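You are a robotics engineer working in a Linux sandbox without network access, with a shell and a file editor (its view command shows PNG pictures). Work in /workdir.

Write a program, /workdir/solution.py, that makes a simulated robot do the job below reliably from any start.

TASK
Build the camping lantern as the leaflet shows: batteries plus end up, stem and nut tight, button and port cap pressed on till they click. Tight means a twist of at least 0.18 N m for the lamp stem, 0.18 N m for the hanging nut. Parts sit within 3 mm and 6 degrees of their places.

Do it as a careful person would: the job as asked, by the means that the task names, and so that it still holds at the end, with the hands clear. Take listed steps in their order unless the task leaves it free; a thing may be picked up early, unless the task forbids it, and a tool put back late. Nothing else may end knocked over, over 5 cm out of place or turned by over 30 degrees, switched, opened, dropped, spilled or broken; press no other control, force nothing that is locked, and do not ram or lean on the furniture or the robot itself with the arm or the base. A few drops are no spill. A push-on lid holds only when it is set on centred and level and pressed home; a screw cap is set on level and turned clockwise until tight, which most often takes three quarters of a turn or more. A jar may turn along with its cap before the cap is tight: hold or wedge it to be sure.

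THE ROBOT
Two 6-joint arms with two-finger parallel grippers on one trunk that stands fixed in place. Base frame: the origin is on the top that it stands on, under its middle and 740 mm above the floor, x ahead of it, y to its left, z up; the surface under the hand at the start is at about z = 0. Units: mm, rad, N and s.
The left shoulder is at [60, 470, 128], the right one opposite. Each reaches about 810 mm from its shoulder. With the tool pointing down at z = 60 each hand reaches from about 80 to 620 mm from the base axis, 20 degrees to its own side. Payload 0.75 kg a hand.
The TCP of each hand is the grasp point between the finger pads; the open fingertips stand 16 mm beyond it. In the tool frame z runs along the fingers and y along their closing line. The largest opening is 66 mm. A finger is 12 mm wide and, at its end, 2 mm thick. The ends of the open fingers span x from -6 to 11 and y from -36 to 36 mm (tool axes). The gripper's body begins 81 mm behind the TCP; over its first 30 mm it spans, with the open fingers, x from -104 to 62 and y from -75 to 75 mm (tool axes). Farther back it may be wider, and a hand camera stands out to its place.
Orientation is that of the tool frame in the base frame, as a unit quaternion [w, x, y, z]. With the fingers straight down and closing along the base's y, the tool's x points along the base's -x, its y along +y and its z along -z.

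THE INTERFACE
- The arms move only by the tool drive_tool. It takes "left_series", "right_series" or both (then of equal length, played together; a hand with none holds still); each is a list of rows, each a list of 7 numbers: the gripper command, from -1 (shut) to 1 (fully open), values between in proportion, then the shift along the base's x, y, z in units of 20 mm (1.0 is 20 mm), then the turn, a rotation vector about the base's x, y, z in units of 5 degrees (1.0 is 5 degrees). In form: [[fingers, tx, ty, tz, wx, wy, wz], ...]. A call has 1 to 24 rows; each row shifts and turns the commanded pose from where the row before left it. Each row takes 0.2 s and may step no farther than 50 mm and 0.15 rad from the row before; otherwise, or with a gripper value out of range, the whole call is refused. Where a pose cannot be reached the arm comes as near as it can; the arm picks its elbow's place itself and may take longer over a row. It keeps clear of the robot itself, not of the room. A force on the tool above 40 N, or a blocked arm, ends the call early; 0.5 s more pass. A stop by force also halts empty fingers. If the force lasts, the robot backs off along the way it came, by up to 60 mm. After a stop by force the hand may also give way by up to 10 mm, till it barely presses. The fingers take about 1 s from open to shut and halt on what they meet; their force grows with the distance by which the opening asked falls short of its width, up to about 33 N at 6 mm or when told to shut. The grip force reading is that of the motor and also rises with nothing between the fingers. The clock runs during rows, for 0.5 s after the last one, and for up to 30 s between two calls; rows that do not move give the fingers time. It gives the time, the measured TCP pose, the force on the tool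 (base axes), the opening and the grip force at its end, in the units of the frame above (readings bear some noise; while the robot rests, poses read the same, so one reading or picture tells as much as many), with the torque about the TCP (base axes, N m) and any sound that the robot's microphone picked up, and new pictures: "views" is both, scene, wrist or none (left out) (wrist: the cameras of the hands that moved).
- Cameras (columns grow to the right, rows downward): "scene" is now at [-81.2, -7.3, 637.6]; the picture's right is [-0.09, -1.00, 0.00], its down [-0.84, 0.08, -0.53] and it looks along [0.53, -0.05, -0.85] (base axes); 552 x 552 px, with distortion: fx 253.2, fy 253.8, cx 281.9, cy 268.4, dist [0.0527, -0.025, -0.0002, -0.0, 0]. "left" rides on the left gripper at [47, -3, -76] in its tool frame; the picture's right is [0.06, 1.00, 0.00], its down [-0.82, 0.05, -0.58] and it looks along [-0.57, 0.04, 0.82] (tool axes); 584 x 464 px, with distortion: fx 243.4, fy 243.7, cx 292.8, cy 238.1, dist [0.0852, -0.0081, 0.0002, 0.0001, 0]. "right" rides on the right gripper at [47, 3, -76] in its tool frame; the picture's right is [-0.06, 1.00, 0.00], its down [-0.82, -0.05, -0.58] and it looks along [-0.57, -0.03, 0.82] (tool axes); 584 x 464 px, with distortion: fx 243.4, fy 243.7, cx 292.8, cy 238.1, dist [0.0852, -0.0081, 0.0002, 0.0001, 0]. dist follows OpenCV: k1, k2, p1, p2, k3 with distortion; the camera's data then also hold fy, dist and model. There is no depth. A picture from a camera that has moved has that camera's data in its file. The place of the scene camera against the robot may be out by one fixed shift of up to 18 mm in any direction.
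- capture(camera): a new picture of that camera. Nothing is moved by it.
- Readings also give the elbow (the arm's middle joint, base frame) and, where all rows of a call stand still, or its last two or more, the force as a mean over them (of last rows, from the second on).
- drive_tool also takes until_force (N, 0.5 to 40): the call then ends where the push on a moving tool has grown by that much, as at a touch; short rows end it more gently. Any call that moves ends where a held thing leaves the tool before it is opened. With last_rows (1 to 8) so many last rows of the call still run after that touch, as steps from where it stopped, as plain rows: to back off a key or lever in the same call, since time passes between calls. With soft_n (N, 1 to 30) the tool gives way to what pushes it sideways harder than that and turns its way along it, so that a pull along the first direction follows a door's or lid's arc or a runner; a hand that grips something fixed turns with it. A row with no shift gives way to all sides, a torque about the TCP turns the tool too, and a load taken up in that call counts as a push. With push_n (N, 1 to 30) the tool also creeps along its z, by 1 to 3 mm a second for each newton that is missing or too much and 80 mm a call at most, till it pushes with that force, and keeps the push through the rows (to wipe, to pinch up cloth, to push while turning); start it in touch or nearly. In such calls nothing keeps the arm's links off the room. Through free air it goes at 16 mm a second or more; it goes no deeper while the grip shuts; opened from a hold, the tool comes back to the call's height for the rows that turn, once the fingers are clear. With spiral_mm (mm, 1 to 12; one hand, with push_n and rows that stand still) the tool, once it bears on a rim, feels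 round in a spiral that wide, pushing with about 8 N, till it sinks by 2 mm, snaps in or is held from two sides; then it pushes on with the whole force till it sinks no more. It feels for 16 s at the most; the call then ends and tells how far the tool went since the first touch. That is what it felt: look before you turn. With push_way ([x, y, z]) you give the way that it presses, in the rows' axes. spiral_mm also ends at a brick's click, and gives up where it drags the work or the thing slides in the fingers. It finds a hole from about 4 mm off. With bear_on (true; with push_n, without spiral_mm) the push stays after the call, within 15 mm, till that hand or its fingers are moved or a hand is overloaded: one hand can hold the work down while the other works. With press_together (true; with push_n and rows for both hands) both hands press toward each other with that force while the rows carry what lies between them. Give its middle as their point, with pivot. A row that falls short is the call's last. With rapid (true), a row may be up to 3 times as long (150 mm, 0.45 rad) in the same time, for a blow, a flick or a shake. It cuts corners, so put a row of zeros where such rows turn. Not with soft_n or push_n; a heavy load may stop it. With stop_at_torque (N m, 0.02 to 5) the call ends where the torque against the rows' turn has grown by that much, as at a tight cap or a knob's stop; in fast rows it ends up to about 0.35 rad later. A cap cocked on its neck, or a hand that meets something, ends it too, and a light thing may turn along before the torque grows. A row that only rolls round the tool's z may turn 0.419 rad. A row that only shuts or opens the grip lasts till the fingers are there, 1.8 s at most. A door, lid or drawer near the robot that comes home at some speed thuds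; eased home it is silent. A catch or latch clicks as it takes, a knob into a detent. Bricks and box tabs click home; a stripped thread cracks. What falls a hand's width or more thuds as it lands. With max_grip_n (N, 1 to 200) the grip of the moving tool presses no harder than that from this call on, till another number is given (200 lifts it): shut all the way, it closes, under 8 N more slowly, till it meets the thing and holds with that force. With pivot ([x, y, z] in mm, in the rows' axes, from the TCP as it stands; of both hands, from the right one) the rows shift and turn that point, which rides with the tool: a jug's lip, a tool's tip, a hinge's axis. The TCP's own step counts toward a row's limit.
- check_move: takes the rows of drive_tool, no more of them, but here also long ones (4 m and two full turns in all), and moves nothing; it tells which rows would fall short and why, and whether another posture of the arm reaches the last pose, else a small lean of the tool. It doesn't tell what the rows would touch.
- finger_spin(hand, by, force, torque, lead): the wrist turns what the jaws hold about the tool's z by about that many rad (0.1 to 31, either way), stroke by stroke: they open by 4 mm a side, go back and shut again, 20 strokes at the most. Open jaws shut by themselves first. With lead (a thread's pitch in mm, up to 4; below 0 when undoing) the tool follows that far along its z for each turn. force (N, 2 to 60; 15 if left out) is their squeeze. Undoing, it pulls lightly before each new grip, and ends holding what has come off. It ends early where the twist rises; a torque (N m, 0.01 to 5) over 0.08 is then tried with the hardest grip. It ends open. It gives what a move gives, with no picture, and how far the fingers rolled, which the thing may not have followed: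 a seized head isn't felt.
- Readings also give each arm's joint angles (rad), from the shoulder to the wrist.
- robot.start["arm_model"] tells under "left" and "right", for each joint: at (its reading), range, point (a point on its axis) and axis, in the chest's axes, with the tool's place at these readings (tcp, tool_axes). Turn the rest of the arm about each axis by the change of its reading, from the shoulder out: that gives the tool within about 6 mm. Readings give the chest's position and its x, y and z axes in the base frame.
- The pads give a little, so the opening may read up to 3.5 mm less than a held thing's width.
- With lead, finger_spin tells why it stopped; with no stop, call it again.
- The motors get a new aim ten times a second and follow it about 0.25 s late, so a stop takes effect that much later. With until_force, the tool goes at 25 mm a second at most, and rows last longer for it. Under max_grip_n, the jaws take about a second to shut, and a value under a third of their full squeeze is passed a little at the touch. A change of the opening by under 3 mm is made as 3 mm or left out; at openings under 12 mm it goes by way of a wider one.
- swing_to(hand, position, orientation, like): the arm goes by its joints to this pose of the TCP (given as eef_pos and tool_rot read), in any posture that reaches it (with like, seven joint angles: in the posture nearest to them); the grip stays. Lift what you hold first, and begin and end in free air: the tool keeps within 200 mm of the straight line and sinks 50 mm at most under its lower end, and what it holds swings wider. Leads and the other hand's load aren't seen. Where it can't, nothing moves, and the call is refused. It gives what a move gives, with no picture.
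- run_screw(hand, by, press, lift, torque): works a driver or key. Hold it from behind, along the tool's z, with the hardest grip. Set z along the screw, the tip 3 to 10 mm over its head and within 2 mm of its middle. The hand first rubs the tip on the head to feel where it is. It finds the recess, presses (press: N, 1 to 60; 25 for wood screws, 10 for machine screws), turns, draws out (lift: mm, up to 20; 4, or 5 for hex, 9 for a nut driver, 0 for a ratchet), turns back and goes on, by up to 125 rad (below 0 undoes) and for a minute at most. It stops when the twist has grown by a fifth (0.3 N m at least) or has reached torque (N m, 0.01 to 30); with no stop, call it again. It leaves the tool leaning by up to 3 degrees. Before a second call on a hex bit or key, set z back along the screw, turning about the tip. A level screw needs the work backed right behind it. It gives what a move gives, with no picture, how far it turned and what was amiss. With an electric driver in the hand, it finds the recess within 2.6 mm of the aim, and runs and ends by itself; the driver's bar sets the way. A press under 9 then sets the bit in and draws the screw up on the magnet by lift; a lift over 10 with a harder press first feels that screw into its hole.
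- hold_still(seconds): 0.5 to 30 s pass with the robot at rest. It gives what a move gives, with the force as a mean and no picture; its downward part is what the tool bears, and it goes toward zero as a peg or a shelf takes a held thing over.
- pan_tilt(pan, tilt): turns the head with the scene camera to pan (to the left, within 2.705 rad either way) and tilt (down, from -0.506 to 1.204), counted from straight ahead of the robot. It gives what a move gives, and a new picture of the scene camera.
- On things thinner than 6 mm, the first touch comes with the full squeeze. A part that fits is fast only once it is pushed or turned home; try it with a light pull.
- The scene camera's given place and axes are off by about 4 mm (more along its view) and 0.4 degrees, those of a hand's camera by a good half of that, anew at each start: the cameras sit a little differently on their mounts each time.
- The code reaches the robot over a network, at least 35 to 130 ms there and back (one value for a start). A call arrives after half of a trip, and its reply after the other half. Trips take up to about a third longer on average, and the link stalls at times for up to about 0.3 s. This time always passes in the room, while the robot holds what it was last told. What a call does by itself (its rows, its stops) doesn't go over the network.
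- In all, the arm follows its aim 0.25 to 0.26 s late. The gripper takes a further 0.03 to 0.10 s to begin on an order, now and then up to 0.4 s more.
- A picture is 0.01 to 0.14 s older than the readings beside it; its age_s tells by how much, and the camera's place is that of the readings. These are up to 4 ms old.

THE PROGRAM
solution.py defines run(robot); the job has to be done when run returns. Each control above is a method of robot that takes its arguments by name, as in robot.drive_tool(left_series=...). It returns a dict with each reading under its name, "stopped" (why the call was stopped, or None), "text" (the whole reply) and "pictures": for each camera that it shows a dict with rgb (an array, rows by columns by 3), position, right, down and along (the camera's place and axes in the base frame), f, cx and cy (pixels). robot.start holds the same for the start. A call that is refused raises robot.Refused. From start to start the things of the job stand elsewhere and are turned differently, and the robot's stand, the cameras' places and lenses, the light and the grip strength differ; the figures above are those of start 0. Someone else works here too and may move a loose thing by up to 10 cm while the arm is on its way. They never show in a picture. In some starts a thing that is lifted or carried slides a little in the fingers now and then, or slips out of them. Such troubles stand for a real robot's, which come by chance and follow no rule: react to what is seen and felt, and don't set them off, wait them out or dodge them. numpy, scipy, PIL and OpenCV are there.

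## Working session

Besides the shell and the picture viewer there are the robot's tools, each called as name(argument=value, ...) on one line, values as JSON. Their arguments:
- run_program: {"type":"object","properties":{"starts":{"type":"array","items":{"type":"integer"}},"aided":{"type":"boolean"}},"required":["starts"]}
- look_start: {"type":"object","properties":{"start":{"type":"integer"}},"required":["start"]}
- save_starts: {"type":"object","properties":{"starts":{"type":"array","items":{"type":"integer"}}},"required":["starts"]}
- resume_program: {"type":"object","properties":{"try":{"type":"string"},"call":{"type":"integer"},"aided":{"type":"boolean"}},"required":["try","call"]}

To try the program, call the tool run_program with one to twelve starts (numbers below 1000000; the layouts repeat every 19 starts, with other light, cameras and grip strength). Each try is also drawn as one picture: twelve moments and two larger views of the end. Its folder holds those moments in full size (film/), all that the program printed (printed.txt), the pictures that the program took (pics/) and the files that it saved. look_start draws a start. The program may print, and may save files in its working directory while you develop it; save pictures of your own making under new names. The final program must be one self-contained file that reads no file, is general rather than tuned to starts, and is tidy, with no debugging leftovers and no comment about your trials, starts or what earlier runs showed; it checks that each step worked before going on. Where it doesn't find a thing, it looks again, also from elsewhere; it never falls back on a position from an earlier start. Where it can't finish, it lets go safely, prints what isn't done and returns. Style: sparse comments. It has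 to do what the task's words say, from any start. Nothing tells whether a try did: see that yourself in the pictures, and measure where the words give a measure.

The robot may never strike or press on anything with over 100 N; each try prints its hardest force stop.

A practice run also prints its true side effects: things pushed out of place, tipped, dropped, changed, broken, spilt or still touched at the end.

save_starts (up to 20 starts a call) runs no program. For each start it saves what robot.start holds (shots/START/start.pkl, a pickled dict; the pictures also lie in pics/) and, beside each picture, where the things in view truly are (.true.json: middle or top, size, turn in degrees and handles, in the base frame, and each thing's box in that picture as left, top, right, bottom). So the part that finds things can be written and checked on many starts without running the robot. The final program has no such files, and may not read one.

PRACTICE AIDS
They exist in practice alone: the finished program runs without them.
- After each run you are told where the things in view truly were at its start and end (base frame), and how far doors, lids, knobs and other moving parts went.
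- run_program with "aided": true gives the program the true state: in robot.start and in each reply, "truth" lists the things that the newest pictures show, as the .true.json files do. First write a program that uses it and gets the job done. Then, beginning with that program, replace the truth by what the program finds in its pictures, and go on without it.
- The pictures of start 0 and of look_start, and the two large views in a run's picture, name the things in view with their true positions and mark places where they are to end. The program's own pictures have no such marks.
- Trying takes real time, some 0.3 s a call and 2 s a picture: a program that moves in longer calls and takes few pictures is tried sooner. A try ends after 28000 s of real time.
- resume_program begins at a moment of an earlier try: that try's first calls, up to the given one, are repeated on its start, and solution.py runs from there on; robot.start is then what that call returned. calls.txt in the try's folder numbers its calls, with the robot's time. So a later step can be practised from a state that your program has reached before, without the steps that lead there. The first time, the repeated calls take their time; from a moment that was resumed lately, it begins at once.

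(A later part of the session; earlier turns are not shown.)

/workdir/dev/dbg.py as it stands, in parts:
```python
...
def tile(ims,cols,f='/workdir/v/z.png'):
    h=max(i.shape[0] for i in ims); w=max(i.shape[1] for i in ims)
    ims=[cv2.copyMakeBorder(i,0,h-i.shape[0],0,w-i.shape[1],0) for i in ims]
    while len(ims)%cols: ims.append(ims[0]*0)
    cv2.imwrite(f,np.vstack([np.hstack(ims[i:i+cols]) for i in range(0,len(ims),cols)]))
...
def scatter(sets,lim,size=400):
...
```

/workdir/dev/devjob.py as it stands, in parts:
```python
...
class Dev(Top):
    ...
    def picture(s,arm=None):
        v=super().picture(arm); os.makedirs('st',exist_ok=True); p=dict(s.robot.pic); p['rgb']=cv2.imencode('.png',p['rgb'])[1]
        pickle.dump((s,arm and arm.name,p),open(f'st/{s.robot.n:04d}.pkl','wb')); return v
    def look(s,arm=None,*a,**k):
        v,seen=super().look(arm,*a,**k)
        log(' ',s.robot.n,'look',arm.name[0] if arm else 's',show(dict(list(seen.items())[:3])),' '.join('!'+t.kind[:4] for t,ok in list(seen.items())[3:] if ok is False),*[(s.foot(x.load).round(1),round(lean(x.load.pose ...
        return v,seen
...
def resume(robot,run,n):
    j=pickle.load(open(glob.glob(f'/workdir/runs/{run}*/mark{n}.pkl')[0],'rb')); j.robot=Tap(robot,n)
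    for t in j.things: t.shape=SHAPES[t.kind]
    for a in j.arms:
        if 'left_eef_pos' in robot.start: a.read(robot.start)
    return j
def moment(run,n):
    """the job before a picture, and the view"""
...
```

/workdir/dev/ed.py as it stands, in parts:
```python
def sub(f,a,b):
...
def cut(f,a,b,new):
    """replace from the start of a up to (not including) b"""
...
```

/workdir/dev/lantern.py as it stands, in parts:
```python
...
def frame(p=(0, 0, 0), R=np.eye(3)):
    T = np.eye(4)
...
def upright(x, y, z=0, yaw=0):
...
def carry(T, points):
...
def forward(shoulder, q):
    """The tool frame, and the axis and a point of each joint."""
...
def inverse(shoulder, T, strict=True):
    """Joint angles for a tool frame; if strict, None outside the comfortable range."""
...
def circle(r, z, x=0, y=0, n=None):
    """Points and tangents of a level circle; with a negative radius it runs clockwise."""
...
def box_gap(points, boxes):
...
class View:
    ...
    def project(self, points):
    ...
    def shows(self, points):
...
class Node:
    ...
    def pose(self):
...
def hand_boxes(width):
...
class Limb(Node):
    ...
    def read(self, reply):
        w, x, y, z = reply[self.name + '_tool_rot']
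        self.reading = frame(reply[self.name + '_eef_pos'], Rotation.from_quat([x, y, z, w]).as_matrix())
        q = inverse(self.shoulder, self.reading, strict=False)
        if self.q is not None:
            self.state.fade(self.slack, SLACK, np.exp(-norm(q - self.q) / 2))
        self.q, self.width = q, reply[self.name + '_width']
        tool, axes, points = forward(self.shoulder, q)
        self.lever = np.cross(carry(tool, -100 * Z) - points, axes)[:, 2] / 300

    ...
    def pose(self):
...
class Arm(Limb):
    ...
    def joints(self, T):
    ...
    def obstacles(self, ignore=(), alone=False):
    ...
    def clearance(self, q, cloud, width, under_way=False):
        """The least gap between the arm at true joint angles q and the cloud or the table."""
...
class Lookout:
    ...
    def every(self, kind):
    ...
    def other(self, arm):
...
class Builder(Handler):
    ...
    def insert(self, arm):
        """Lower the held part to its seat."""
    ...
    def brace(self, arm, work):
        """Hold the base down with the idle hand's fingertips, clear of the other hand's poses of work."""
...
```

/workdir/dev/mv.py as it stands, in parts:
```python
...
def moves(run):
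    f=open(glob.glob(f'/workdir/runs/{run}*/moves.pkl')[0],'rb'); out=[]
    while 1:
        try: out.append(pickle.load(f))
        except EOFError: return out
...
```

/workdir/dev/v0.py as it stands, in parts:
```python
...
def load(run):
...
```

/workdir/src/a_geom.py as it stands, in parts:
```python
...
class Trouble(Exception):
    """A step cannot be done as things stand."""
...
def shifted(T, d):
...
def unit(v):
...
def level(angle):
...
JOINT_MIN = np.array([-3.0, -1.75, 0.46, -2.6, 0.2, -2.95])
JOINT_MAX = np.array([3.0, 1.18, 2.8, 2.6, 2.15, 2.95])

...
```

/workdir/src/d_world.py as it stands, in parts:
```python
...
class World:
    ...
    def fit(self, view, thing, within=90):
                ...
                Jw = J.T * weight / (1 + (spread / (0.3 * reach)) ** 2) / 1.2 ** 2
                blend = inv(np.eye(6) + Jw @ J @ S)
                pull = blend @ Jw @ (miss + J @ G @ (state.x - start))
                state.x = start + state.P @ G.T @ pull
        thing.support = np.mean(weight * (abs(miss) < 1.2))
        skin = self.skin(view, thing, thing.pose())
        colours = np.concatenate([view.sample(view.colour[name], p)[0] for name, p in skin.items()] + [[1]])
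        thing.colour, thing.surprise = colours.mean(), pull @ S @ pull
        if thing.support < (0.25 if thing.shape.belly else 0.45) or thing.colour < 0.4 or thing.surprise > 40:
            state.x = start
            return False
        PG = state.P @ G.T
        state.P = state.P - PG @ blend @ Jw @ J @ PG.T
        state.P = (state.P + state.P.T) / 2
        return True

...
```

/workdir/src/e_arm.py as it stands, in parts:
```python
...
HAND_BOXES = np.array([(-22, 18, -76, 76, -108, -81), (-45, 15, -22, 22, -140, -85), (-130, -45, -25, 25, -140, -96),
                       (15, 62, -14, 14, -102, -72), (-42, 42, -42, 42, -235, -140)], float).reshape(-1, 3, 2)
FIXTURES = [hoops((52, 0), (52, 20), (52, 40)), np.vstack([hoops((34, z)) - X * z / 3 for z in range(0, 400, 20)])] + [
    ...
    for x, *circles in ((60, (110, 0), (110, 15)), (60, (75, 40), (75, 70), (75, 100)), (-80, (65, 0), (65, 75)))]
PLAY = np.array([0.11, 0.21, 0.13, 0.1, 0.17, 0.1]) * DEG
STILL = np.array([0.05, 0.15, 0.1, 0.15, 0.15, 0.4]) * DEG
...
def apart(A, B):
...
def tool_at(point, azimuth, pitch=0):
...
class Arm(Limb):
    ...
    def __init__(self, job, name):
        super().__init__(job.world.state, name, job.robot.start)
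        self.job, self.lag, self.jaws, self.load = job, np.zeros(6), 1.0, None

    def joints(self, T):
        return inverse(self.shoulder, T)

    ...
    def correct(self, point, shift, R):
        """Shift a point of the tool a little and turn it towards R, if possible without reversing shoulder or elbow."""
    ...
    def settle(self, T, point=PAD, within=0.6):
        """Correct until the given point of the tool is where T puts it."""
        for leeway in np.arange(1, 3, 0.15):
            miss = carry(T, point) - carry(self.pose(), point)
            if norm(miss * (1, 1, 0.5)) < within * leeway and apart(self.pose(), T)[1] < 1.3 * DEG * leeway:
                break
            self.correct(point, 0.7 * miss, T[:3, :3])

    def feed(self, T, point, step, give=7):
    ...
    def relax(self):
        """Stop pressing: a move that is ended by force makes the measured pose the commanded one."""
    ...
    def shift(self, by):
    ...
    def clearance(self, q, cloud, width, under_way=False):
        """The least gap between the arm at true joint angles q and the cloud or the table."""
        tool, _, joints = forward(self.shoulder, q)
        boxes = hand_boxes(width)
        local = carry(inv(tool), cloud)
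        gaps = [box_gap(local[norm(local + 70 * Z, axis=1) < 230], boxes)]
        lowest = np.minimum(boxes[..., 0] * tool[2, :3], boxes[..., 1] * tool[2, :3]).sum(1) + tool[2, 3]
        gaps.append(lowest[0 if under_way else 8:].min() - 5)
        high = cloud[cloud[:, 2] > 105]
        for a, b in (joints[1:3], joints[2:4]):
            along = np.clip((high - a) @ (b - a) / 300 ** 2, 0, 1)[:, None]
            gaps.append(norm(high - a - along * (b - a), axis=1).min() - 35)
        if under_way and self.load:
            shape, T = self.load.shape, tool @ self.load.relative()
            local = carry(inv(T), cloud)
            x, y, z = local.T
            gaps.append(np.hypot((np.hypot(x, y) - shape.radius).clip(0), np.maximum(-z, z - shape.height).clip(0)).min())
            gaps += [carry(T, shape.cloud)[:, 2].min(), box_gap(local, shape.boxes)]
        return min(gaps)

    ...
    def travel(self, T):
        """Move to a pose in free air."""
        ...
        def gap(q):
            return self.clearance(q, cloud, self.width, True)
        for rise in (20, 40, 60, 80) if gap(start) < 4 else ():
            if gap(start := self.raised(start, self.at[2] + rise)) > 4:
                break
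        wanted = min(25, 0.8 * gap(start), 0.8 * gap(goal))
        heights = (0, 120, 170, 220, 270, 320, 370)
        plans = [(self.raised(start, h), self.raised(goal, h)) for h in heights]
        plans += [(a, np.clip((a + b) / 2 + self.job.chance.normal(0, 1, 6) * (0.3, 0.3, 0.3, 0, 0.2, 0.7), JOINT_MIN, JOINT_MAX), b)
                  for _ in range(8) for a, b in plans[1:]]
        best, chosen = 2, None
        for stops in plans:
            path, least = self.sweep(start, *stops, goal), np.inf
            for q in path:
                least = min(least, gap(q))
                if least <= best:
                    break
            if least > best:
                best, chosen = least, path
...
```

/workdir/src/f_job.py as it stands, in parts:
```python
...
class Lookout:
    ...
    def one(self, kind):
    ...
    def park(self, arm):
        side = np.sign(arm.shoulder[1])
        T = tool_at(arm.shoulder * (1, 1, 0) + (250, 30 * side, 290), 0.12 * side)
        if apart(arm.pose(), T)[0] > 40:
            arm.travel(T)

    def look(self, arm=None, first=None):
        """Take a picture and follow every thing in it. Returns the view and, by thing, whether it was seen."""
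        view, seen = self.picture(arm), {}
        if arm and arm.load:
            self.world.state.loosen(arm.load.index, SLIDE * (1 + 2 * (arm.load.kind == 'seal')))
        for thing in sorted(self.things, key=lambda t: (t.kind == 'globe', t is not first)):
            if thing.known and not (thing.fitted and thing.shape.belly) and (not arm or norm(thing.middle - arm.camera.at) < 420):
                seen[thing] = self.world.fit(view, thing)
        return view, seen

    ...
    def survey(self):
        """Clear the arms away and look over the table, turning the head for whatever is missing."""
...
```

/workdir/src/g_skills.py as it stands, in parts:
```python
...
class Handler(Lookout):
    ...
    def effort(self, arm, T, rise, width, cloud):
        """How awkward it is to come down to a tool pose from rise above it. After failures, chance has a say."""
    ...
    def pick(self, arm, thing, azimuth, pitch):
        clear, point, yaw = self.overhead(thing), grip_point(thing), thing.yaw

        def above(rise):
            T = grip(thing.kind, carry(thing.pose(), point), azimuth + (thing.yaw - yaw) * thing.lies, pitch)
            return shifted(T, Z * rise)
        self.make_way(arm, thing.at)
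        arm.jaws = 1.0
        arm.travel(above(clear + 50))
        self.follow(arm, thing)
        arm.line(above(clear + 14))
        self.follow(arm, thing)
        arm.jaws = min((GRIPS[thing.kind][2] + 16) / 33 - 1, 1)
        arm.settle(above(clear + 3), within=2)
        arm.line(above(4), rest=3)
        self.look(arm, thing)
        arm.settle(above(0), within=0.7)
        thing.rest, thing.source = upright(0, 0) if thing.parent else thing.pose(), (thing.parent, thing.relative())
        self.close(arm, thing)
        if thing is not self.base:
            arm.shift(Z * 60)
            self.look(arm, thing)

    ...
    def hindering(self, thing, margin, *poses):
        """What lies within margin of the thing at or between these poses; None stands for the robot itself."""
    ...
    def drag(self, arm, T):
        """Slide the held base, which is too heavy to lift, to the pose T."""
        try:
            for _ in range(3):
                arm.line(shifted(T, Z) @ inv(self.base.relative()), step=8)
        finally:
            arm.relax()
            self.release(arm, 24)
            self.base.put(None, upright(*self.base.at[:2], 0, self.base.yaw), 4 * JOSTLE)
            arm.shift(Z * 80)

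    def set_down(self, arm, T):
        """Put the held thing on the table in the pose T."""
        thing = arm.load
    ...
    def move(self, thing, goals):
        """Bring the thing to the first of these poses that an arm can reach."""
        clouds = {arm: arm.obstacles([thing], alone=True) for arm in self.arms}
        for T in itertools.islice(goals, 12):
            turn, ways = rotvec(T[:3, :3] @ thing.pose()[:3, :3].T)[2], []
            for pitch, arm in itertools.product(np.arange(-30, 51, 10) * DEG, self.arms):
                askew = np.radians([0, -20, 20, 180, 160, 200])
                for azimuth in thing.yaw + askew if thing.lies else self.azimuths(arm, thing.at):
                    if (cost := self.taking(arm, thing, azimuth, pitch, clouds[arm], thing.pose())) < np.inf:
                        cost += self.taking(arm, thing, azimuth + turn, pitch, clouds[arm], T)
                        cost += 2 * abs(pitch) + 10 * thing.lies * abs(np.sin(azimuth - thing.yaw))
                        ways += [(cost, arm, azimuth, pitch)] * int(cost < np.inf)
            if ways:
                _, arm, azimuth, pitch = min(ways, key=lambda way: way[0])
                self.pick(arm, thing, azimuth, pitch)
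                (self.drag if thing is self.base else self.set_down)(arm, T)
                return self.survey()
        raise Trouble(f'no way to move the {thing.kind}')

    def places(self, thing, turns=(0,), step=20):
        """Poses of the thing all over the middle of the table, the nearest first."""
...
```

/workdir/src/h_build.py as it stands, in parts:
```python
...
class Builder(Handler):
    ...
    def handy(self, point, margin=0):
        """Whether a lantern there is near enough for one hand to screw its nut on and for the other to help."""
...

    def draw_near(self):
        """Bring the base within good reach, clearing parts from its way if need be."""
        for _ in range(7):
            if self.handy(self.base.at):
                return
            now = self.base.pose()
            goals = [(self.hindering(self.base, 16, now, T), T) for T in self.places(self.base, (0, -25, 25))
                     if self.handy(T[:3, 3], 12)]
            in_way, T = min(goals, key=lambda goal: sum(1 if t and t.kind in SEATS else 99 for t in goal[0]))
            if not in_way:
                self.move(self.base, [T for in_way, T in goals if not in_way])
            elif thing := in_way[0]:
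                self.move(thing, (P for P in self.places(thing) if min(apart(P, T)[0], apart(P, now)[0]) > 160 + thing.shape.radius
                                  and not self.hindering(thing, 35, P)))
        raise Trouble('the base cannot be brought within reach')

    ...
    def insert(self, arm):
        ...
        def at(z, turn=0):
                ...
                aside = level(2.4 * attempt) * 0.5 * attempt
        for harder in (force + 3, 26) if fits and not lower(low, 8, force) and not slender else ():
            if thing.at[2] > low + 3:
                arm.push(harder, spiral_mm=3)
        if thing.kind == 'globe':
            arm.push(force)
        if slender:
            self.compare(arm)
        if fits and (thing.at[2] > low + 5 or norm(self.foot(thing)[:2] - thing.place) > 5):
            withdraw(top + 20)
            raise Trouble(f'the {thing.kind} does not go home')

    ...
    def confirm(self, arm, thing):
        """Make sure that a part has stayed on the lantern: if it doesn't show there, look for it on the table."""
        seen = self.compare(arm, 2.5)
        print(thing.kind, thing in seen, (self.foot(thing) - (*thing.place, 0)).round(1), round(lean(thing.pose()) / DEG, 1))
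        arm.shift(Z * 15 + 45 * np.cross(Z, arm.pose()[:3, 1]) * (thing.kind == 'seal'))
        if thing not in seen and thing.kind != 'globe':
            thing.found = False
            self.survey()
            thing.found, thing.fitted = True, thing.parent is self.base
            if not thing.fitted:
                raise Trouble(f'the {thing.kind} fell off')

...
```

View /workdir/v/z.png

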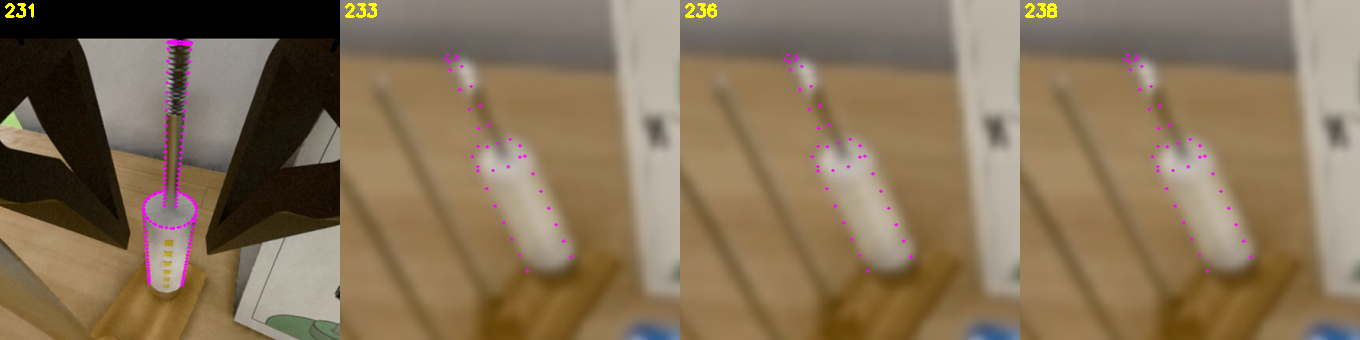

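```bash
cd /workdir/dev; cat > /tmp/r.py <<'E'
import sys; sys.path.insert(0,'/workdir/dev')
from devjob import *
from mv import moves
j,arm=moment('038_start100',226); j.look(arm,j.one('stem'))
r=[m for m in moves('038_start100') if m[0]==230][0][3]; arm.read(r)
print(arm.at, 'target z',carry(j.one('stem').pose(),Z*60)-arm.pose()[:3,:3]@PAD)
for t in j.every('rod')+j.every('stem'): print(t.kind,carry(inv(arm.pose())@t.pose(),Z*t.shape.height).round(1))
lf=j.one('leaflet'); print('leaf',box_gap(carry(inv(arm.pose())@lf.pose(),lf.shape.cloud),hand_boxes(41)))
for run,n,k in (('038_start28',463,1),('038_start36',515,0)):
    j,_=moment(run,n); r=[m for m in moves(run) if m[0]==n+1][0][3]
    for a in j.arms: a.read(r)
    h=j.arms[k]; w=j.other(h)
    def tr(T):
        c=h.obstacles(); print('start gap',h.clearance(h.q+h.error,c,h.width,True),'goal',h.clearance(h.joints(T),c,h.width,True),h.clearance(h.joints(T),c,0,True),h.width); raise Trouble
    h.travel=tr
    try: j.brace(h,[w.pose() @ upright(0, 0, 10, a) for a in np.arange(0, 2 * PI, 0.4)])
    except Trouble: pass
E
python /tmp/r.py; python mv.py 038_start100 220 227; grep -h "out of reach" -r ../runs/03[678]*/printed.txt | cut -c1-260 | head -20
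```

```text
[600.88 356.13  81.41] target z [602.25 356.47  76.31]
rod [ 33.7  26.3 -93.9]
rod [  77.2   43.5 -101.6]
rod [ 108.6   66.3 -107.1]
rod [ 146.2   86.  -113.8]
stem [-11.3   0.1 -61.6]
leaf 33.40411000056548
start gap 27.007977831906363 goal 32.95561068040194 31.49706299630264 66.0
start gap 30.339851840556808 goal 22.16857709727381 22.16857709727381 65.9
221 drive_ l t429 4 j0.24 [-1.   0.5 -4. ]  [597.0, 357.7, 166.3] w 41.0 g 0.1 F [26.2, -6.8, 5.2]  
222 drive_ l t431 10 j0.24 [ -1.   -0.  -98.9]  [592.1, 357.5, 82.0] w 41.0 g 0.1 F [2.9, -0.9, 5.1]  
224 drive_ l t433 4 j0.24 [ 6.1  0.3 -2.1]  [595.2, 359.0, 80.6] w 41.0 g 0.0 F [-14.2, 3.7, 3.9]  
225 drive_ l t434 4 j0.24 [ 0.9 -2.6 -4.5]  [599.3, 358.4, 80.5] w 41.0 g 0.1 F [-14.1, 3.1, 5.3]  
226 drive_ l t436 4 j0.24 [-2.4 -0.1 -4.5]  [599.2, 359.1, 80.4] w 41.0 g 0.1 F [-6.9, 2.1, 9.2]  
227 drive_ l t437 4 j0.24 [-1.6 -1.4 -4.3]  [598.4, 358.2, 79.9] w 41.0 g 0.1 F [-11.2, 2.7, 12.1]  
1108 install hood TROUBLE a pose is out of reach
1113 install hood TROUBLE a pose is out of reach
FAILED 1113 Trouble('a pose is out of reach') [('install', 1529), ('put_on', 1425), ('insert', 1396), ('travel', 989)]
845 install rod TROUBLE a pose is out of reach
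389 install stem TROUBLE a pose is out of reach
395 install stem TROUBLE a pose is out of reach
400 install stem TROUBLE a pose is out of reach
405 install stem TROUBLE a pose is out of reach
410 install stem TROUBLE a pose is out of reach
FAILED 410 Trouble('a pose is out of reach') [('install', 1529), ('put_on', 1425), ('insert', 1396), ('travel', 989)]
```

```bash
cd /workdir/dev; cat > /tmp/r.py <<'E'
import sys,os; sys.path.insert(0,'/workdir/dev')
from devjob import *
from mv import moves
for d in sorted(glob.glob('/workdir/runs/03[5-8]*')):
    run=os.path.basename(d)
    try: ms=moves(run+'/../'+run[:-1]+'['+run[-1]+']/..'+'/'+run+'/.') if 0 else None
    except: pass
    f=open(d+'/moves.pkl','rb')
    while 1:
        try: n,name,k,r=pickle.load(f)
        except EOFError: break
        if 'out of reach' in r['text']:
            h='left' if 'left_series' in k else 'right'; sh=np.array([60,470 if h=='left' else -470,128.]); w,x,y,z=r[h+'_tool_rot']; T=frame(r[h+'_eef_pos'],Rotation.from_quat([x,y,z,w]).as_matrix()); q=inverse(sh,T,False); _,_,J=forward(sh,q)
            mast=FIXTURES[1]; g=[]
            for a,b in (J[1:3],J[2:4]):
                al=np.clip((mast-a)@(b-a)/300**2,0,1)[:,None]; g.append(norm(mast-a-al*(b-a),axis=1).min())
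            guard=np.vstack([circle(100,z,*sh[:2],48)[0] for z in range(90,200,20)])
            i=r['text'].index('out of reach')
            print(run,n,h[0],T[:3,3].round(),(q/DEG).round(),'mast',np.round(g),round(box_gap(carry(inv(T),mast),hand_boxes(r[h+'_width']))),'guard',round(box_gap(carry(inv(T),guard),hand_boxes(r[h+'_width']))),r['text'][i+12:i+75].replace('\n',' '))
E
python /tmp/r.py
```

```text
035_start12 2 r [350. -49. 250.] [ 56.  44.  16.  -0. 120.  55.] mast [356. 356.] 60 guard 60 , approached as far as the arm can: row 3 (row 3: the arm is st
036_start8 86 r [  78. -350.   86.] [ 78. -23. 144.   2.  80.   3.] mast [447. 300.] 60 guard 0 , approached as far as the arm can: row 1 (row 1: the arm would
036_start8 91 r [  82. -350.   88.] [ 77. -23. 144.   2.  80.   2.] mast [447. 303.] 60 guard 0 , approached as far as the arm can: row 5 (row 5: the arm would
038_start102 193 r [ 49.  96. 153.] [ 99.  37.  52. -24.  82.  60.] mast [241.  57.] 16 guard 60 , approached as far as the arm can: row 13 (row 13: the arm wou
038_start102 311 l [375. 335. 240.] [-15.  19.  71. -18. 125. 135.] mast [447. 505.] 60 guard 60 , approached as far as the arm can: row 3 (row 3: joint 5 at it
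038_start103 60 r [  76. -350.   64.] [ 79. -20. 147.   2.  75.   3.] mast [447. 293.] 60 guard 0 , approached as far as the arm can: row 3 (row 3: the arm would
038_start19 51 r [ 193. -406.   78.] [ 26. -36. 152.  -0.  63. -32.] mast [447. 453.] 60 guard 0 , approached as far as the arm can: row 2 (row 2: the arm would
038_start22 224 r [ 216. -406.   68.] [ 56. -13. 146. -29.  73. -11.] mast [447. 349.] 60 guard 6 , approached as far as the arm can: row 19 (row 19: the arm wou
038_start27 87 r [  81. -339.  105.] [ 98. -29. 144. -11.  81. -36.] mast [447. 284.] 60 guard 0 , approached as far as the arm can: row 11 (row 11: the arm wou
038_start27 92 r [  85. -338.  105.] [ 96. -29. 143. -11.  81. -36.] mast [447. 284.] 60 guard 0 , approached as far as the arm can: row 11 (row 11: the arm wou
038_start27 97 r [  82. -343.  102.] [ 83. -33. 145.  -2.  78. -17.] mast [447. 318.] 60 guard 0 , approached as far as the arm can: row 7 (row 7: the arm would
038_start27 102 r [  77. -345.   93.] [ 83. -24. 143.  -1.  81.  -4.] mast [447. 288.] 60 guard 0 , approached as far as the arm can: row 7 (row 7: the arm would
038_start27 107 r [  84. -342.  104.] [ 85. -34. 145.  -4.  78. -27.] mast [447. 316.] 60 guard 0 , approached as far as the arm can: row 8 (row 8: the arm would
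038_start27 112 r [  83. -340.  105.] [ 93. -27. 143.  -9.  82. -27.] mast [447. 282.] 60 guard 0 , approached as far as the arm can: row 9 (row 9: the arm would
038_start36 603 r [ 173. -320.   49.] [102.  -6. 155. -51.  68. 144.] mast [443. 266.] 60 guard 0 , approached as far as the arm can: row 5 (row 5: the arm would
038_start36 610 r [ 174. -319.   49.] [102.  -6. 155. -51.  67. 145.] mast [444. 267.] 60 guard 0 , approached as far as the arm can: row 5 (row 5: the arm would
```

```bash
cd /workdir/dev; cat > /tmp/e.py <<'E'
import sys; sys.path.insert(0,'/workdir/dev')
from ed import *
sub('a_geom.py',"JOINT_MAX = np.array([3.0, 1.18, 2.8, 2.6, 2.15, 2.95])","JOINT_MAX = np.array([3.0, 1.18, 2.8, 2.6, 2.1, 2.95])")
sub('d_world.py',"        if thing.support < (0.25 if thing.shape.belly else 0.45) or thing.colour < 0.4 or thing.surprise > 40:",
"        faint = 0.55 if thing.shape.belly else 1\n        if thing.support < 0.45 * faint or thing.colour < 0.4 * faint or thing.surprise > 40:")
sub('e_arm.py',"(15, 62, -14, 14, -102, -72)","(15, 62, -24, 24, -102, -72)")
sub('e_arm.py',"PLAY = np.array(","""KEEP_OUT = np.vstack([circle(104, z, 60, y, 40)[0] for z in range(90, 200, 20) for y in (-470, 470)]
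                     + [circle(52, z, -z / 3, 0, 20)[0] for z in range(60, 400, 20)])  # where the robot lets no hand go
PLAY = np.array(""")
sub('e_arm.py',"        local = carry(inv(tool), cloud)\n        gaps = [box","        local = carry(inv(tool), np.vstack([cloud, KEEP_OUT]))\n        gaps = [box")
sub('e_arm.py',"""job, np.zeros(6), 1.0, None
""","""job, np.zeros(6), 1.0, None
        side = np.sign(self.shoulder[1])
        self.home = tool_at(np.array([310, 500 * side, 290]), 0.12 * side)
""")
cut('f_job.py',"        side = np.sign(arm.shoulder[1])","    def look(","""        if apart(arm.pose(), arm.home)[0] > 40:
            arm.travel(arm.home)

""")
cut('e_arm.py',"        plans += [(a, np.clip(","        best, chosen = 2, None","""        home, scatter = self.joints(self.home), self.job.chance.normal
        plans += [(a, np.clip(scatter((a + b) / 2 * (1 - f) + home * f, (0.3, 0.3, 0.3, 0, 0.2, 0.7)), JOINT_MIN, JOINT_MAX), b)
                  for f in (0, 0, 0, 0.2, 0.2, 0.4, 0.4, 0.6, 0.8, 1) for a, b in plans]
""")
sub('e_arm.py',"""                break
            self.correct(point, 0.7 * miss""","""                return
            if leeway > 1.8 and miss[2] < -3:
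                return self.relax()
            self.correct(point, 0.7 * miss""")
sub('g_skills.py',"""        arm.travel(above(clear + 50))
""","""        back = shifted(above(clear + 50), -70 * np.sin(max(pitch, 0)) * level(azimuth))
        arm.travel(back if self.effort(arm, back, 0, 66, arm.obstacles()) < 8 else above(clear + 50))
""")
sub('g_skills.py',"""            arm.shift(Z * 80)
""","""            arm.shift(Z * 80)
            self.park(arm)
            self.base.found = False
""")
sub('g_skills.py',"np.arange(-30, 51, 10)","np.arange(-40, 51, 10)")
cut('h_build.py',"    def draw_near(","            in_way, T = min(goals",'''    def corridor(self, T):
        """Poses that the base may take on its way to T, as its console swings round to trail behind."""
        now = self.base.pose()
        swing = np.cross(now[:3, 1], unit(T[:3, 3] - now[:3, 3]))[2]
        return [now] + [T @ upright(0, 0, 0, a) for a in np.linspace(min(swing, 0) - 0.5, max(swing, 0) + 0.5, 5)]

    def draw_near(self):
        """Bring the base within good reach, clearing parts from its way if need be."""
        for _ in range(7):
            if self.handy(self.base.at):
                return
            now = self.base.pose()
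            goals = [(self.hindering(self.base, 12, *self.corridor(T)), T) for T in self.places(self.base) if self.handy(T[:3, 3], 12)]
''')
sub('h_build.py',"(thing.at[2] > low + 5 or norm(self.foot","(thing.at[2] > low + 5 or slender and norm(self.foot")
sub('h_build.py',"""        self.survey()
        if not thing.known:
            raise Trouble(f'the {thing.kind} is nowhere to be seen')
""","""        if self.failures and not self.one('cover').fitted:
            self.base.found = False
        self.survey()
        for wanted in (self.base, thing):
            if not wanted.known:
                self.hunt(wanted)
""")
E
python /tmp/e.py; cd ..; python build.py; cd dev; cat g.py; for s in 100 101 102 103; do cat ../runs/038_start$s/printed.txt | cut -c1-900; echo; done
```

```text
1714 lines
from lay import *
class Fake(Top):
    def survey(s): pass
    def pick(s,arm,t,*a): s.t=t; s.a=a
    def drag(s,arm,T): s.set_down(arm,T)
    def set_down(s,arm,T): out.append('%s%s%.0f>%s'%(s.t.kind[:3],arm.name[0].upper(),s.a[1]/DEG,T[:2,3].round().astype(int))); s.t.put(None,T,np.zeros(6))
for s in map(int,sys.argv[1:]):
    j=layout(s); j.__class__=Fake; out=[s]; t0=time.time()
    if not j.base.known: continue
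    try: j.draw_near()
    except Trouble as e: out.append(e)
    out.append('(%ds)'%(time.time()-t0))
    for t in j.steps():
        p=j.plan(t,t.pose())
        for _ in range(3):
            if p: break
            try: j.put_on(t)
            except Trouble as e: out+=[e]*('hard' not in str(e))
            p=j.plan(t,t.pose())
        out.append(t.kind[:3]+':'+(p[0].name[0]+'%.0f'%(p[2]/DEG) if p else 'NONE'))
        t.put(j.base,upright(*t.place,SEATS[t.kind][3]),np.zeros(6))
    print(*out,round(time.time()-t0))
button 0 24 42 45 47;   68 drive_tool heard: thud truth: [{'name': 'lantern base', 'centre': [386.0, 32.0, 50.0], 'size': [128.0, 168.0, 100.0], 'yaw': -93.0, 'tilt': 0, 'foot_top_z': [0.0, 100.0]}, {'name': 'large battery', 'centre': [523.0, 226.0, 25.0], 
cap 1 50 73 76 78; battery 0 81 99 101 103;   121 drive_tool heard: thud truth: [{'name': 'lantern base', 'centre': [386.0, 32.0, 50.0], 'size': [128.0, 168.0, 100.0], 'yaw': -93.0, 'tilt': 0, 'foot_top_z': [0.0, 100.0]}, {'name': 'large battery', 'centre': [523.0, 226.0, 25.0], 
battery 1 105 126 129 131; battery 0 134 153 156 158; battery 1 161 180 183 185; cover 0 188 209 211 213; 237 pick l stem 11 10 TROUBLE the left arm stopped in row 4 (left hand): the force on the tool passed its limit at 40 N (the readings are from after the stop); the commanded pose is now the measured one
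stem the left arm stopped in row 4 (left hand): the force on the tool passed its limit at 40 N (the readings are from after the stop); the commanded pose is now the measured one
  256 drive_tool heard: thud truth: [{'name': 'lantern base', 'centre': [386.0, 32.0, 50.0], 'size': [128.0, 168.0, 100.0], 'yaw': -93.0, 'tilt': 0, 'foot_top_z': [0.0, 100.0]}, {'name': 'large battery', 'centre': [531.0, 278.0, 13.0], 
diffuser 1 240 260 263 265; 300 move globe [ 190. -120.    0.]
globe the globe was hard to get at
rod 1 302 321 324 326; rod 0 329 347 349 351; rod 1 353 372 374 376; rod 0 378 395 397 399; reflector 1 401 420 422 424; hood 0 426 443 445 447; 453 pick r nut 90 -20 TROUBLE the nut is not where it was
nut the nut is not where it was
MARK 453 

  38 drive_tool heard: thud truth: [{'name': 'lantern base', 'centre': [376.0, -88.0, 50.0], 'size': [128.0, 168.0, 100.0], 'yaw': 114.0, 'tilt': 0, 'foot_top_z': [0.0, 100.0]}, {'name': 'large battery', 'centre': [130.0, 182.0, 25.0],
button 1 22 43 46 48; cap 0 51 68 70 72;   90 drive_tool heard: thud truth: [{'name': 'lantern base', 'centre': [376.0, -88.0, 50.0], 'size': [128.0, 168.0, 100.0], 'yaw': 114.0, 'tilt': 0, 'foot_top_z': [0.0, 100.0]}, {'name': 'large battery', 'centre': [130.0, 182.0, 25.0],
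battery 1 74 94 97 99; battery 0 101 119 121 123;   141 drive_tool heard: thud truth: [{'name': 'lantern base', 'centre': [376.0, -88.0, 50.0], 'size': [128.0, 168.0, 100.0], 'yaw': 114.0, 'tilt': 0, 'foot_top_z': [0.0, 100.0]}, {'name': 'large battery', 'centre': [5.0, 155.0, 13.0], '
battery 1 125 146 149 151; battery 0 154 172 175 177;   195 drive_tool heard: thud truth: [{'name': 'lantern base', 'centre': [376.0, -88.0, 50.0], 'size': [128.0, 168.0, 100.0], 'yaw': 114.0, 'tilt': 0, 'foot_top_z': [0.0, 100.0]}, {'name': 'large battery', 'centre': [5.0, 155.0, 13.0], '
cover 1 180 199 202 204; stem 0 207 224 227 229; diffuser 0 232 255;   272 drive_tool heard: thud truth: [{'name': 'lantern base', 'centre': [376.0, -88.0, 50.0], 'size': [128.0, 168.0, 100.0], 'yaw': 114.0, 'tilt': 0, 'foot_top_z': [0.0, 100.0]}, {'name': 'large battery', 'centre': [5.0, 155.0, 13.0], '
globe 1 256 276 278 280; rod 0 282 299 301 303; 338 move rod [370. 120.   8.]
rod the rod was hard to get at
374 move rod [310. 120.   8.]
rod the rod was hard to get at
rod 1 376 394 396 398; reflector 0 400 417 419 421;   436 drive_tool heard: thud truth: [{'name': 'lantern base', 'centre': [376.0, -88.0, 50.0], 'size': [128.0, 168.0, 100.0], 'yaw': 114.0, 'tilt': 0, 'foot_top_z': [0.0, 100.0]}, {'name': 'large battery', 'centre': [5.0, 155.0, 13.0], '
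hood 1 423 440 442 444; nut 0 446 465 467 469; MARK 469 

button 0 22 38 40 42;   57 drive_tool heard: thud truth: [{'name': 'lantern base', 'centre': [341.0, -94.0, 50.0], 'size': [128.0, 168.0, 100.0], 'yaw': 79.0, 'tilt': 0, 'foot_top_z': [0.0, 100.0]}, {'name': 'large battery', 'centre': [382.0, 63.0, 25.0], '
cap 1 44 61 63 65; battery 0 67 85 87 89;   104 drive_tool heard: thud truth: [{'name': 'lantern base', 'centre': [341.0, -94.0, 50.0], 'size': [128.0, 168.0, 100.0], 'yaw': 79.0, 'tilt': 0, 'foot_top_z': [0.0, 100.0]}, {'name': 'large battery', 'centre': [382.0, 63.0, 25.0], '
battery 1 91 108 110 112; battery 0 114 133 136 138;   159 drive_tool heard: thud truth: [{'name': 'lantern base', 'centre': [341.0, -94.0, 50.0], 'size': [128.0, 168.0, 100.0], 'yaw': 79.0, 'tilt': 0, 'foot_top_z': [0.0, 100.0]}, {'name': 'large battery', 'centre': [429.0, 27.0, 13.0], '
battery 1 141 164 167 169;   193 drive_tool truth: [{'name': 'lantern base', 'centre': [341.0, -94.0, 50.0], 'size': [128.0, 168.0, 100.0], 'yaw': 79.0, 'tilt': 0, 'foot_top_z': [0.0, 100.0]}, {'name': 'large battery', 'centre': [429.0, 27.0, 13.0], '
cover the right arm fell short
  213 drive_tool heard: thud truth: [{'name': 'lantern base', 'centre': [341.0, -94.0, 50.0], 'size': [128.0, 168.0, 100.0], 'yaw': 79.0, 'tilt': 0, 'foot_top_z': [0.0, 100.0]}, {'name': 'large battery', 'centre': [429.0, 27.0, 13.0], '
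stem 1 196 217 219 221;   237 drive_tool heard: thud truth: [{'name': 'lantern base', 'centre': [341.0, -94.0, 50.0], 'size': [128.0, 168.0, 100.0], 'yaw': 79.0, 'tilt': 0, 'foot_top_z': [0.0, 100.0]}, {'name': 'large battery', 'centre': [429.0, 27.0, 13.0], '
diffuser 1 223 241 243 245; globe 0 247 264 266 268; rod 1 270 288 290 292;   311 drive_tool truth: [{'name': 'lantern base', 'centre': [341.0, -94.0, 50.0], 'size': [128.0, 168.0, 100.0], 'yaw': 79.0, 'tilt': 0, 'foot_top_z': [0.0, 100.0]}, {'name': 'large battery', 'centre': [429.0, 27.0, 13.0], '
rod the left arm fell short
348 move rod [186. 179.   8.]
rod the rod was hard to get at
rod 0 350 367 369 371;   386 drive_tool heard: thud truth: [{'name': 'lantern base', 'centre': [341.0, -94.0, 50.0], 'size': [128.0, 168.0, 100.0], 'yaw': 79.0, 'tilt': 0, 'foot_top_z': [0.0, 100.0]}, {'name': 'large battery', 'centre': [429.0, 27.0, 13.0], '
reflector 1 373 390 392 394; hood 0 396 413 416 418;   435 drive_tool heard: thud truth: [{'name': 'lantern base', 'centre': [341.0, -94.0, 50.0], 'size': [128.0, 168.0, 100.0], 'yaw': 79.0, 'tilt': 0, 'foot_top_z': [0.0, 100.0]}, {'name': 'large battery', 'centre': [429.0, 27.0, 13.0], '
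nut 1 421 440 442 444; MARK 444 

  43 drive_tool heard: thud truth: [{'name': 'lantern base', 'centre': [218.0, -64.0, 50.0], 'size': [128.0, 168.0, 100.0], 'yaw': 30.0, 'tilt': 0, 'foot_top_z': [0.0, 100.0]}, {'name': 'large battery', 'centre': [335.0, 142.0, 25.0], 
button 1 29 48 51 53;   60 drive_tool truth: [{'name': 'lantern base', 'centre': [218.0, -64.0, 50.0], 'size': [128.0, 168.0, 100.0], 'yaw': 30.0, 'tilt': 0, 'foot_top_z': [0.0, 100.0]}, {'name': 'large battery', 'centre': [335.0, 142.0, 25.0], 
60 pick r cap 75 -20 TROUBLE the right arm fell short
cap the right arm fell short
battery 1 63 83 86 88; battery 0 91 108 110 112; battery 1 114 133 136 138; battery 0 141 158 160 162;   178 drive_tool heard: thud truth: [{'name': 'lantern base', 'centre': [218.0, -64.0, 50.0], 'size': [128.0, 168.0, 100.0], 'yaw': 30.0, 'tilt': 0, 'foot_top_z': [0.0, 100.0]}, {'name': 'large battery', 'centre': [371.0, 187.0, 13.0], 
cover 1 164 182 184 186; 199 pick l stem -135 20 TROUBLE the stem slipped in the fingers
stem the stem slipped in the fingers
diffuser 0 206 223 226 228;   246 drive_tool heard: thud truth: [{'name': 'lantern base', 'centre': [218.0, -64.0, 50.0], 'size': [128.0, 168.0, 100.0], 'yaw': 30.0, 'tilt': 0, 'foot_top_z': [0.0, 100.0]}, {'name': 'large battery', 'centre': [371.0, 187.0, 13.0], 
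globe 1 231 250 252 254; rod 0 257 274 276 278; rod 1 280 298 300 302; rod 0 304 322 324 326; rod 1 328 346 348 350; reflector 0 352 369 371 373;   391 drive_tool heard: thud truth: [{'name': 'lantern base', 'centre': [218.0, -64.0, 50.0], 'size': [128.0, 168.0, 100.0], 'yaw': 30.0, 'tilt': 0, 'foot_top_z': [0.0, 100.0]}, {'name': 'large battery', 'centre': [371.0, 187.0, 13.0], 
hood 1 375 395 397 399; nut 0 401 419 422 424; MARK 424 
```

```bash
cd /workdir/dev; cat > drops.py <<'E'
from devjob import *
import re
def drops():
    out=[]
    for s in (100,101,102,103):
        t=open(f'/workdir/runs/038_start{s}/printed.txt').read()
        for m in re.finditer(r'([a-z]+) ([01]) (\d+) (\d+)((?: \d+)*);',t): out.append((f'038_start{s}',m[1],int(m[2]),int(m[3]),int(m[4]),[int(x) for x in m[5].split()]))
    return out
def raw(run,n):
    j,name,p=pickle.load(open(f'/workdir/runs/{run}/st/{n:04d}.pkl','rb')); im=cv2.imdecode(p['rgb'],1)[...,::-1]
    return np.ascontiguousarray(im[::-1,::-1] if name else im),p['truth']
E
cat > /tmp/r.py <<'E'
import sys,os; sys.path.insert(0,'/workdir/dev')
from drops import *
ims=[]
for s,n in ((100,443),(101,465),(102,440),(103,419)):
    im,tr=raw(f'038_start{s}',n); ims.append(cv2.resize(im[130:420,60:500],None,fx=1.75,fy=1.75,interpolation=cv2.INTER_CUBIC))
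    print(s,[(t['name'].split()[-1],*map(int,t['centre']),t['tilt']) for t in tr if t['tilt']>3])
tile(ims,2)
E
python /tmp/r.py
```

```text
100 [('battery', 531, 278, 13, 90), ('battery', 371, 527, 13, 90), ('battery', 529, -192, 13, 90), ('battery', 21, 211, 13, 90), ('rod', 634, 404, 8, 93)]
101 [('battery', 5, 155, 13, 90), ('battery', 220, 83, 13, 90), ('rod', 275, 206, 3, 90), ('battery', 178, 301, 13, 90), ('rod', 349, 34, 3, 90), ('battery', 414, 350, 13, 90), ('tube', 300, 95, 18, 90), ('globe', 451, -316, 44, 90)]
102 [('battery', 429, 27, 13, 90), ('battery', 266, 293, 13, 90), ('battery', 356, 276, 13, 90), ('battery', 460, 252, 13, 90), ('tube', 358, 495, 18, 90)]
103 [('battery', 371, 187, 13, 90), ('battery', 317, -57, 13, 90), ('battery', 50, 164, 13, 90), ('battery', 452, 316, 13, 90), ('tube', 414, 34, 18, 90), ('globe', 474, -310, 46, 112)]
```

View /workdir/v/z.png

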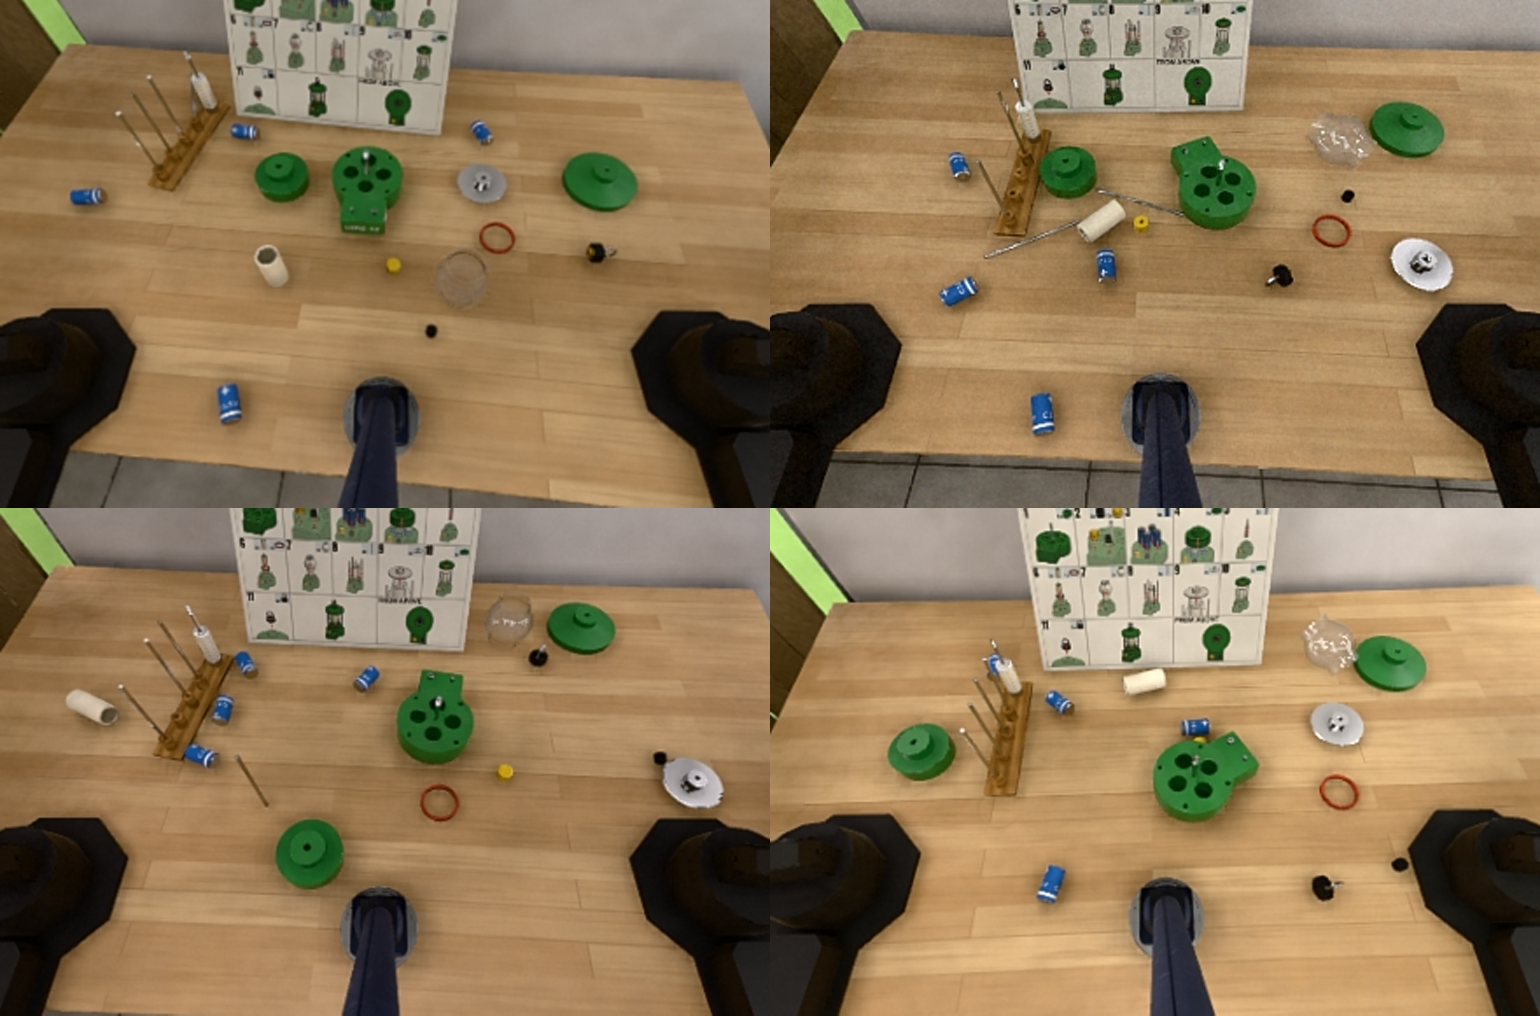

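```bash
cd /workdir/dev; cat >> drops.py <<'E'
NAME={'battery':'battery','diffuser':'tube','globe':'globe','rod':'rod','stem':'stem','cover':'cover','hood':'hood','reflector':'reflector'}
def fell(run,kind,n0,n1):
    if kind not in NAME: return None
    a,b=([t for t in raw(run,n)[1] if NAME[kind] in t['name'] and (kind=='cover')==('cover' in t['name'])] for n in (n0,n1))
    return max(b,key=lambda t:min([norm(np.subtract(t['centre'],u['centre'])) for u in a]+[999])) if b else None
def crop(v,p,r,size=250):
    c=v.project(np.array([p],float))[0]; h=r*v.f[0]/norm(p-v.camera.at); z=size/2/h; s=1 if v.camera.parent is None else -1
    M=np.array([[s*z,0,size/2-s*z*c[0]],[0,s*z,size/2-s*z*c[1]]])
    return cv2.warpAffine((255*(np.clip(v.rgb[...,::-1],0,255)/255)**.8).astype(np.uint8),M,(size,size),flags=cv2.INTER_CUBIC)
E
cat > /tmp/r.py <<'E'
import sys,os; sys.path.insert(0,'/workdir/dev')
from drops import *
ims=[]; k=0
for run,kind,far,n0,n1,ns in drops():
    t=fell(run,kind,n0,n1)
    if ns and (t and t['tilt']>30 or kind in('button','cap')):
        if kind=='battery':
            k+=1
            if k%3: continue
        for n in ns[:1+(kind not in('button','cap'))]:
            j,arm=moment(run,n); v=j.picture(arm); p=np.array(t['centre']) if t else j.one(kind).at*(1,1,0)
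            if not v.shows(p[None])[0]: continue
            im=crop(v,p,SHAPES[kind].span*1.5 if t else 55,220); cv2.putText(im,run[-3:]+' %d'%n,(4,14),0,.45,(0,0,0),1); ims.append(im)
tile(ims,7)
E
python /tmp/r.py
```

```text
(no output)
```

View /workdir/v/z.png

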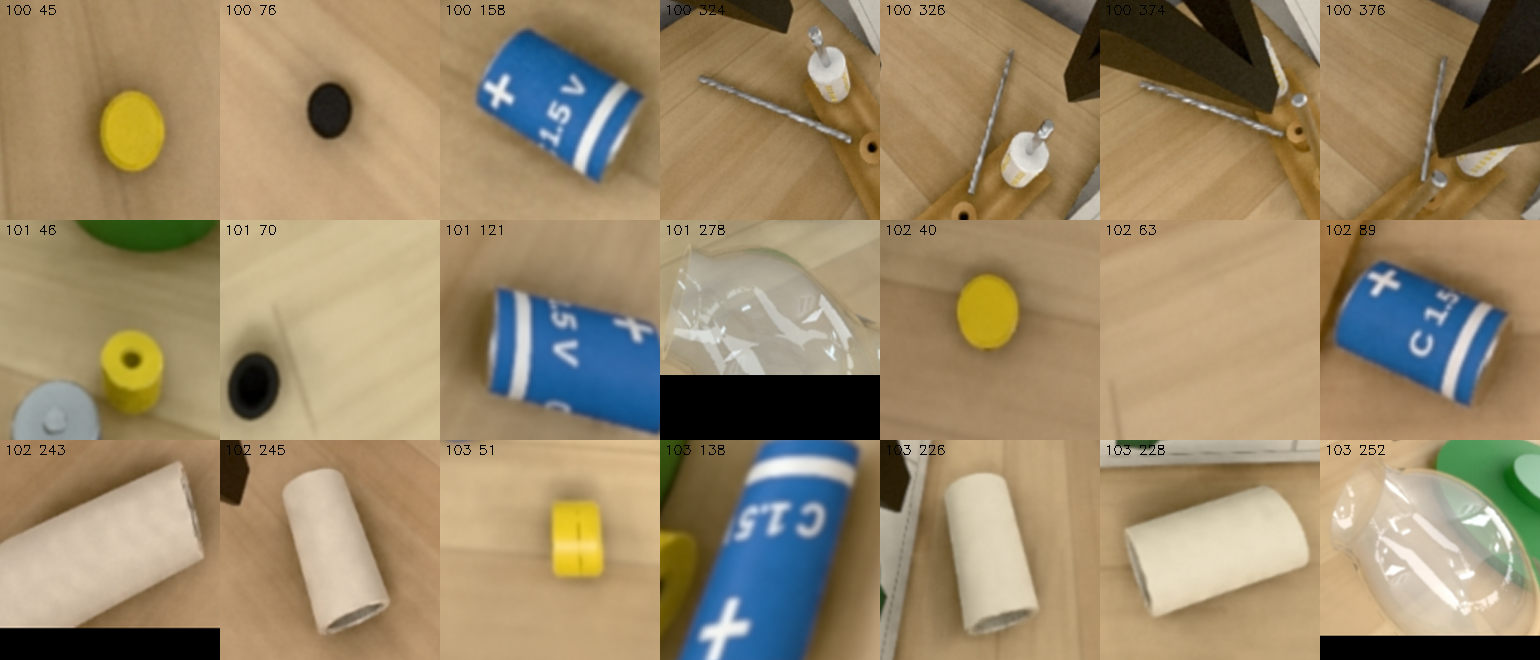

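```bash
cd /workdir/dev; python slips.py 03 2>&1 | cut -c1-170 | tail -40; for r in 036 037 038; do echo $r $(cat ../runs/$r*/log.txt | grep -cE "^[0-9]+ pick .* w[0-9]"); done
```

```text
036_start12 310 l w 24.6 0.0 calls 1 dt 2.7 [-0.  1. 58.] 7 stopped in row 7 (left hand): the held thing left the tool; the commanded pose is now the  None
037_start18 234 l w 4.7 0.0 calls 1 dt 2.3 [ 0. -0. 58.] 7 stopped in row 7 (left hand): the held thing left the tool; the commanded pose is now the  None
038_start103 199 l w 24.9 4.6 calls 1 dt 2.1 [ 0.  1. 49.] 7 stopped in row 6 (left hand): the held thing left the tool; the commanded pose is now the  None
038_start22 556 l w 49.1 0.0 calls 1 dt 2.5 [-2. -0. 57.] 7 stopped in row 7 (left hand): the held thing left the tool; the commanded pose is now the  None
036 51
037 34
038 147
```

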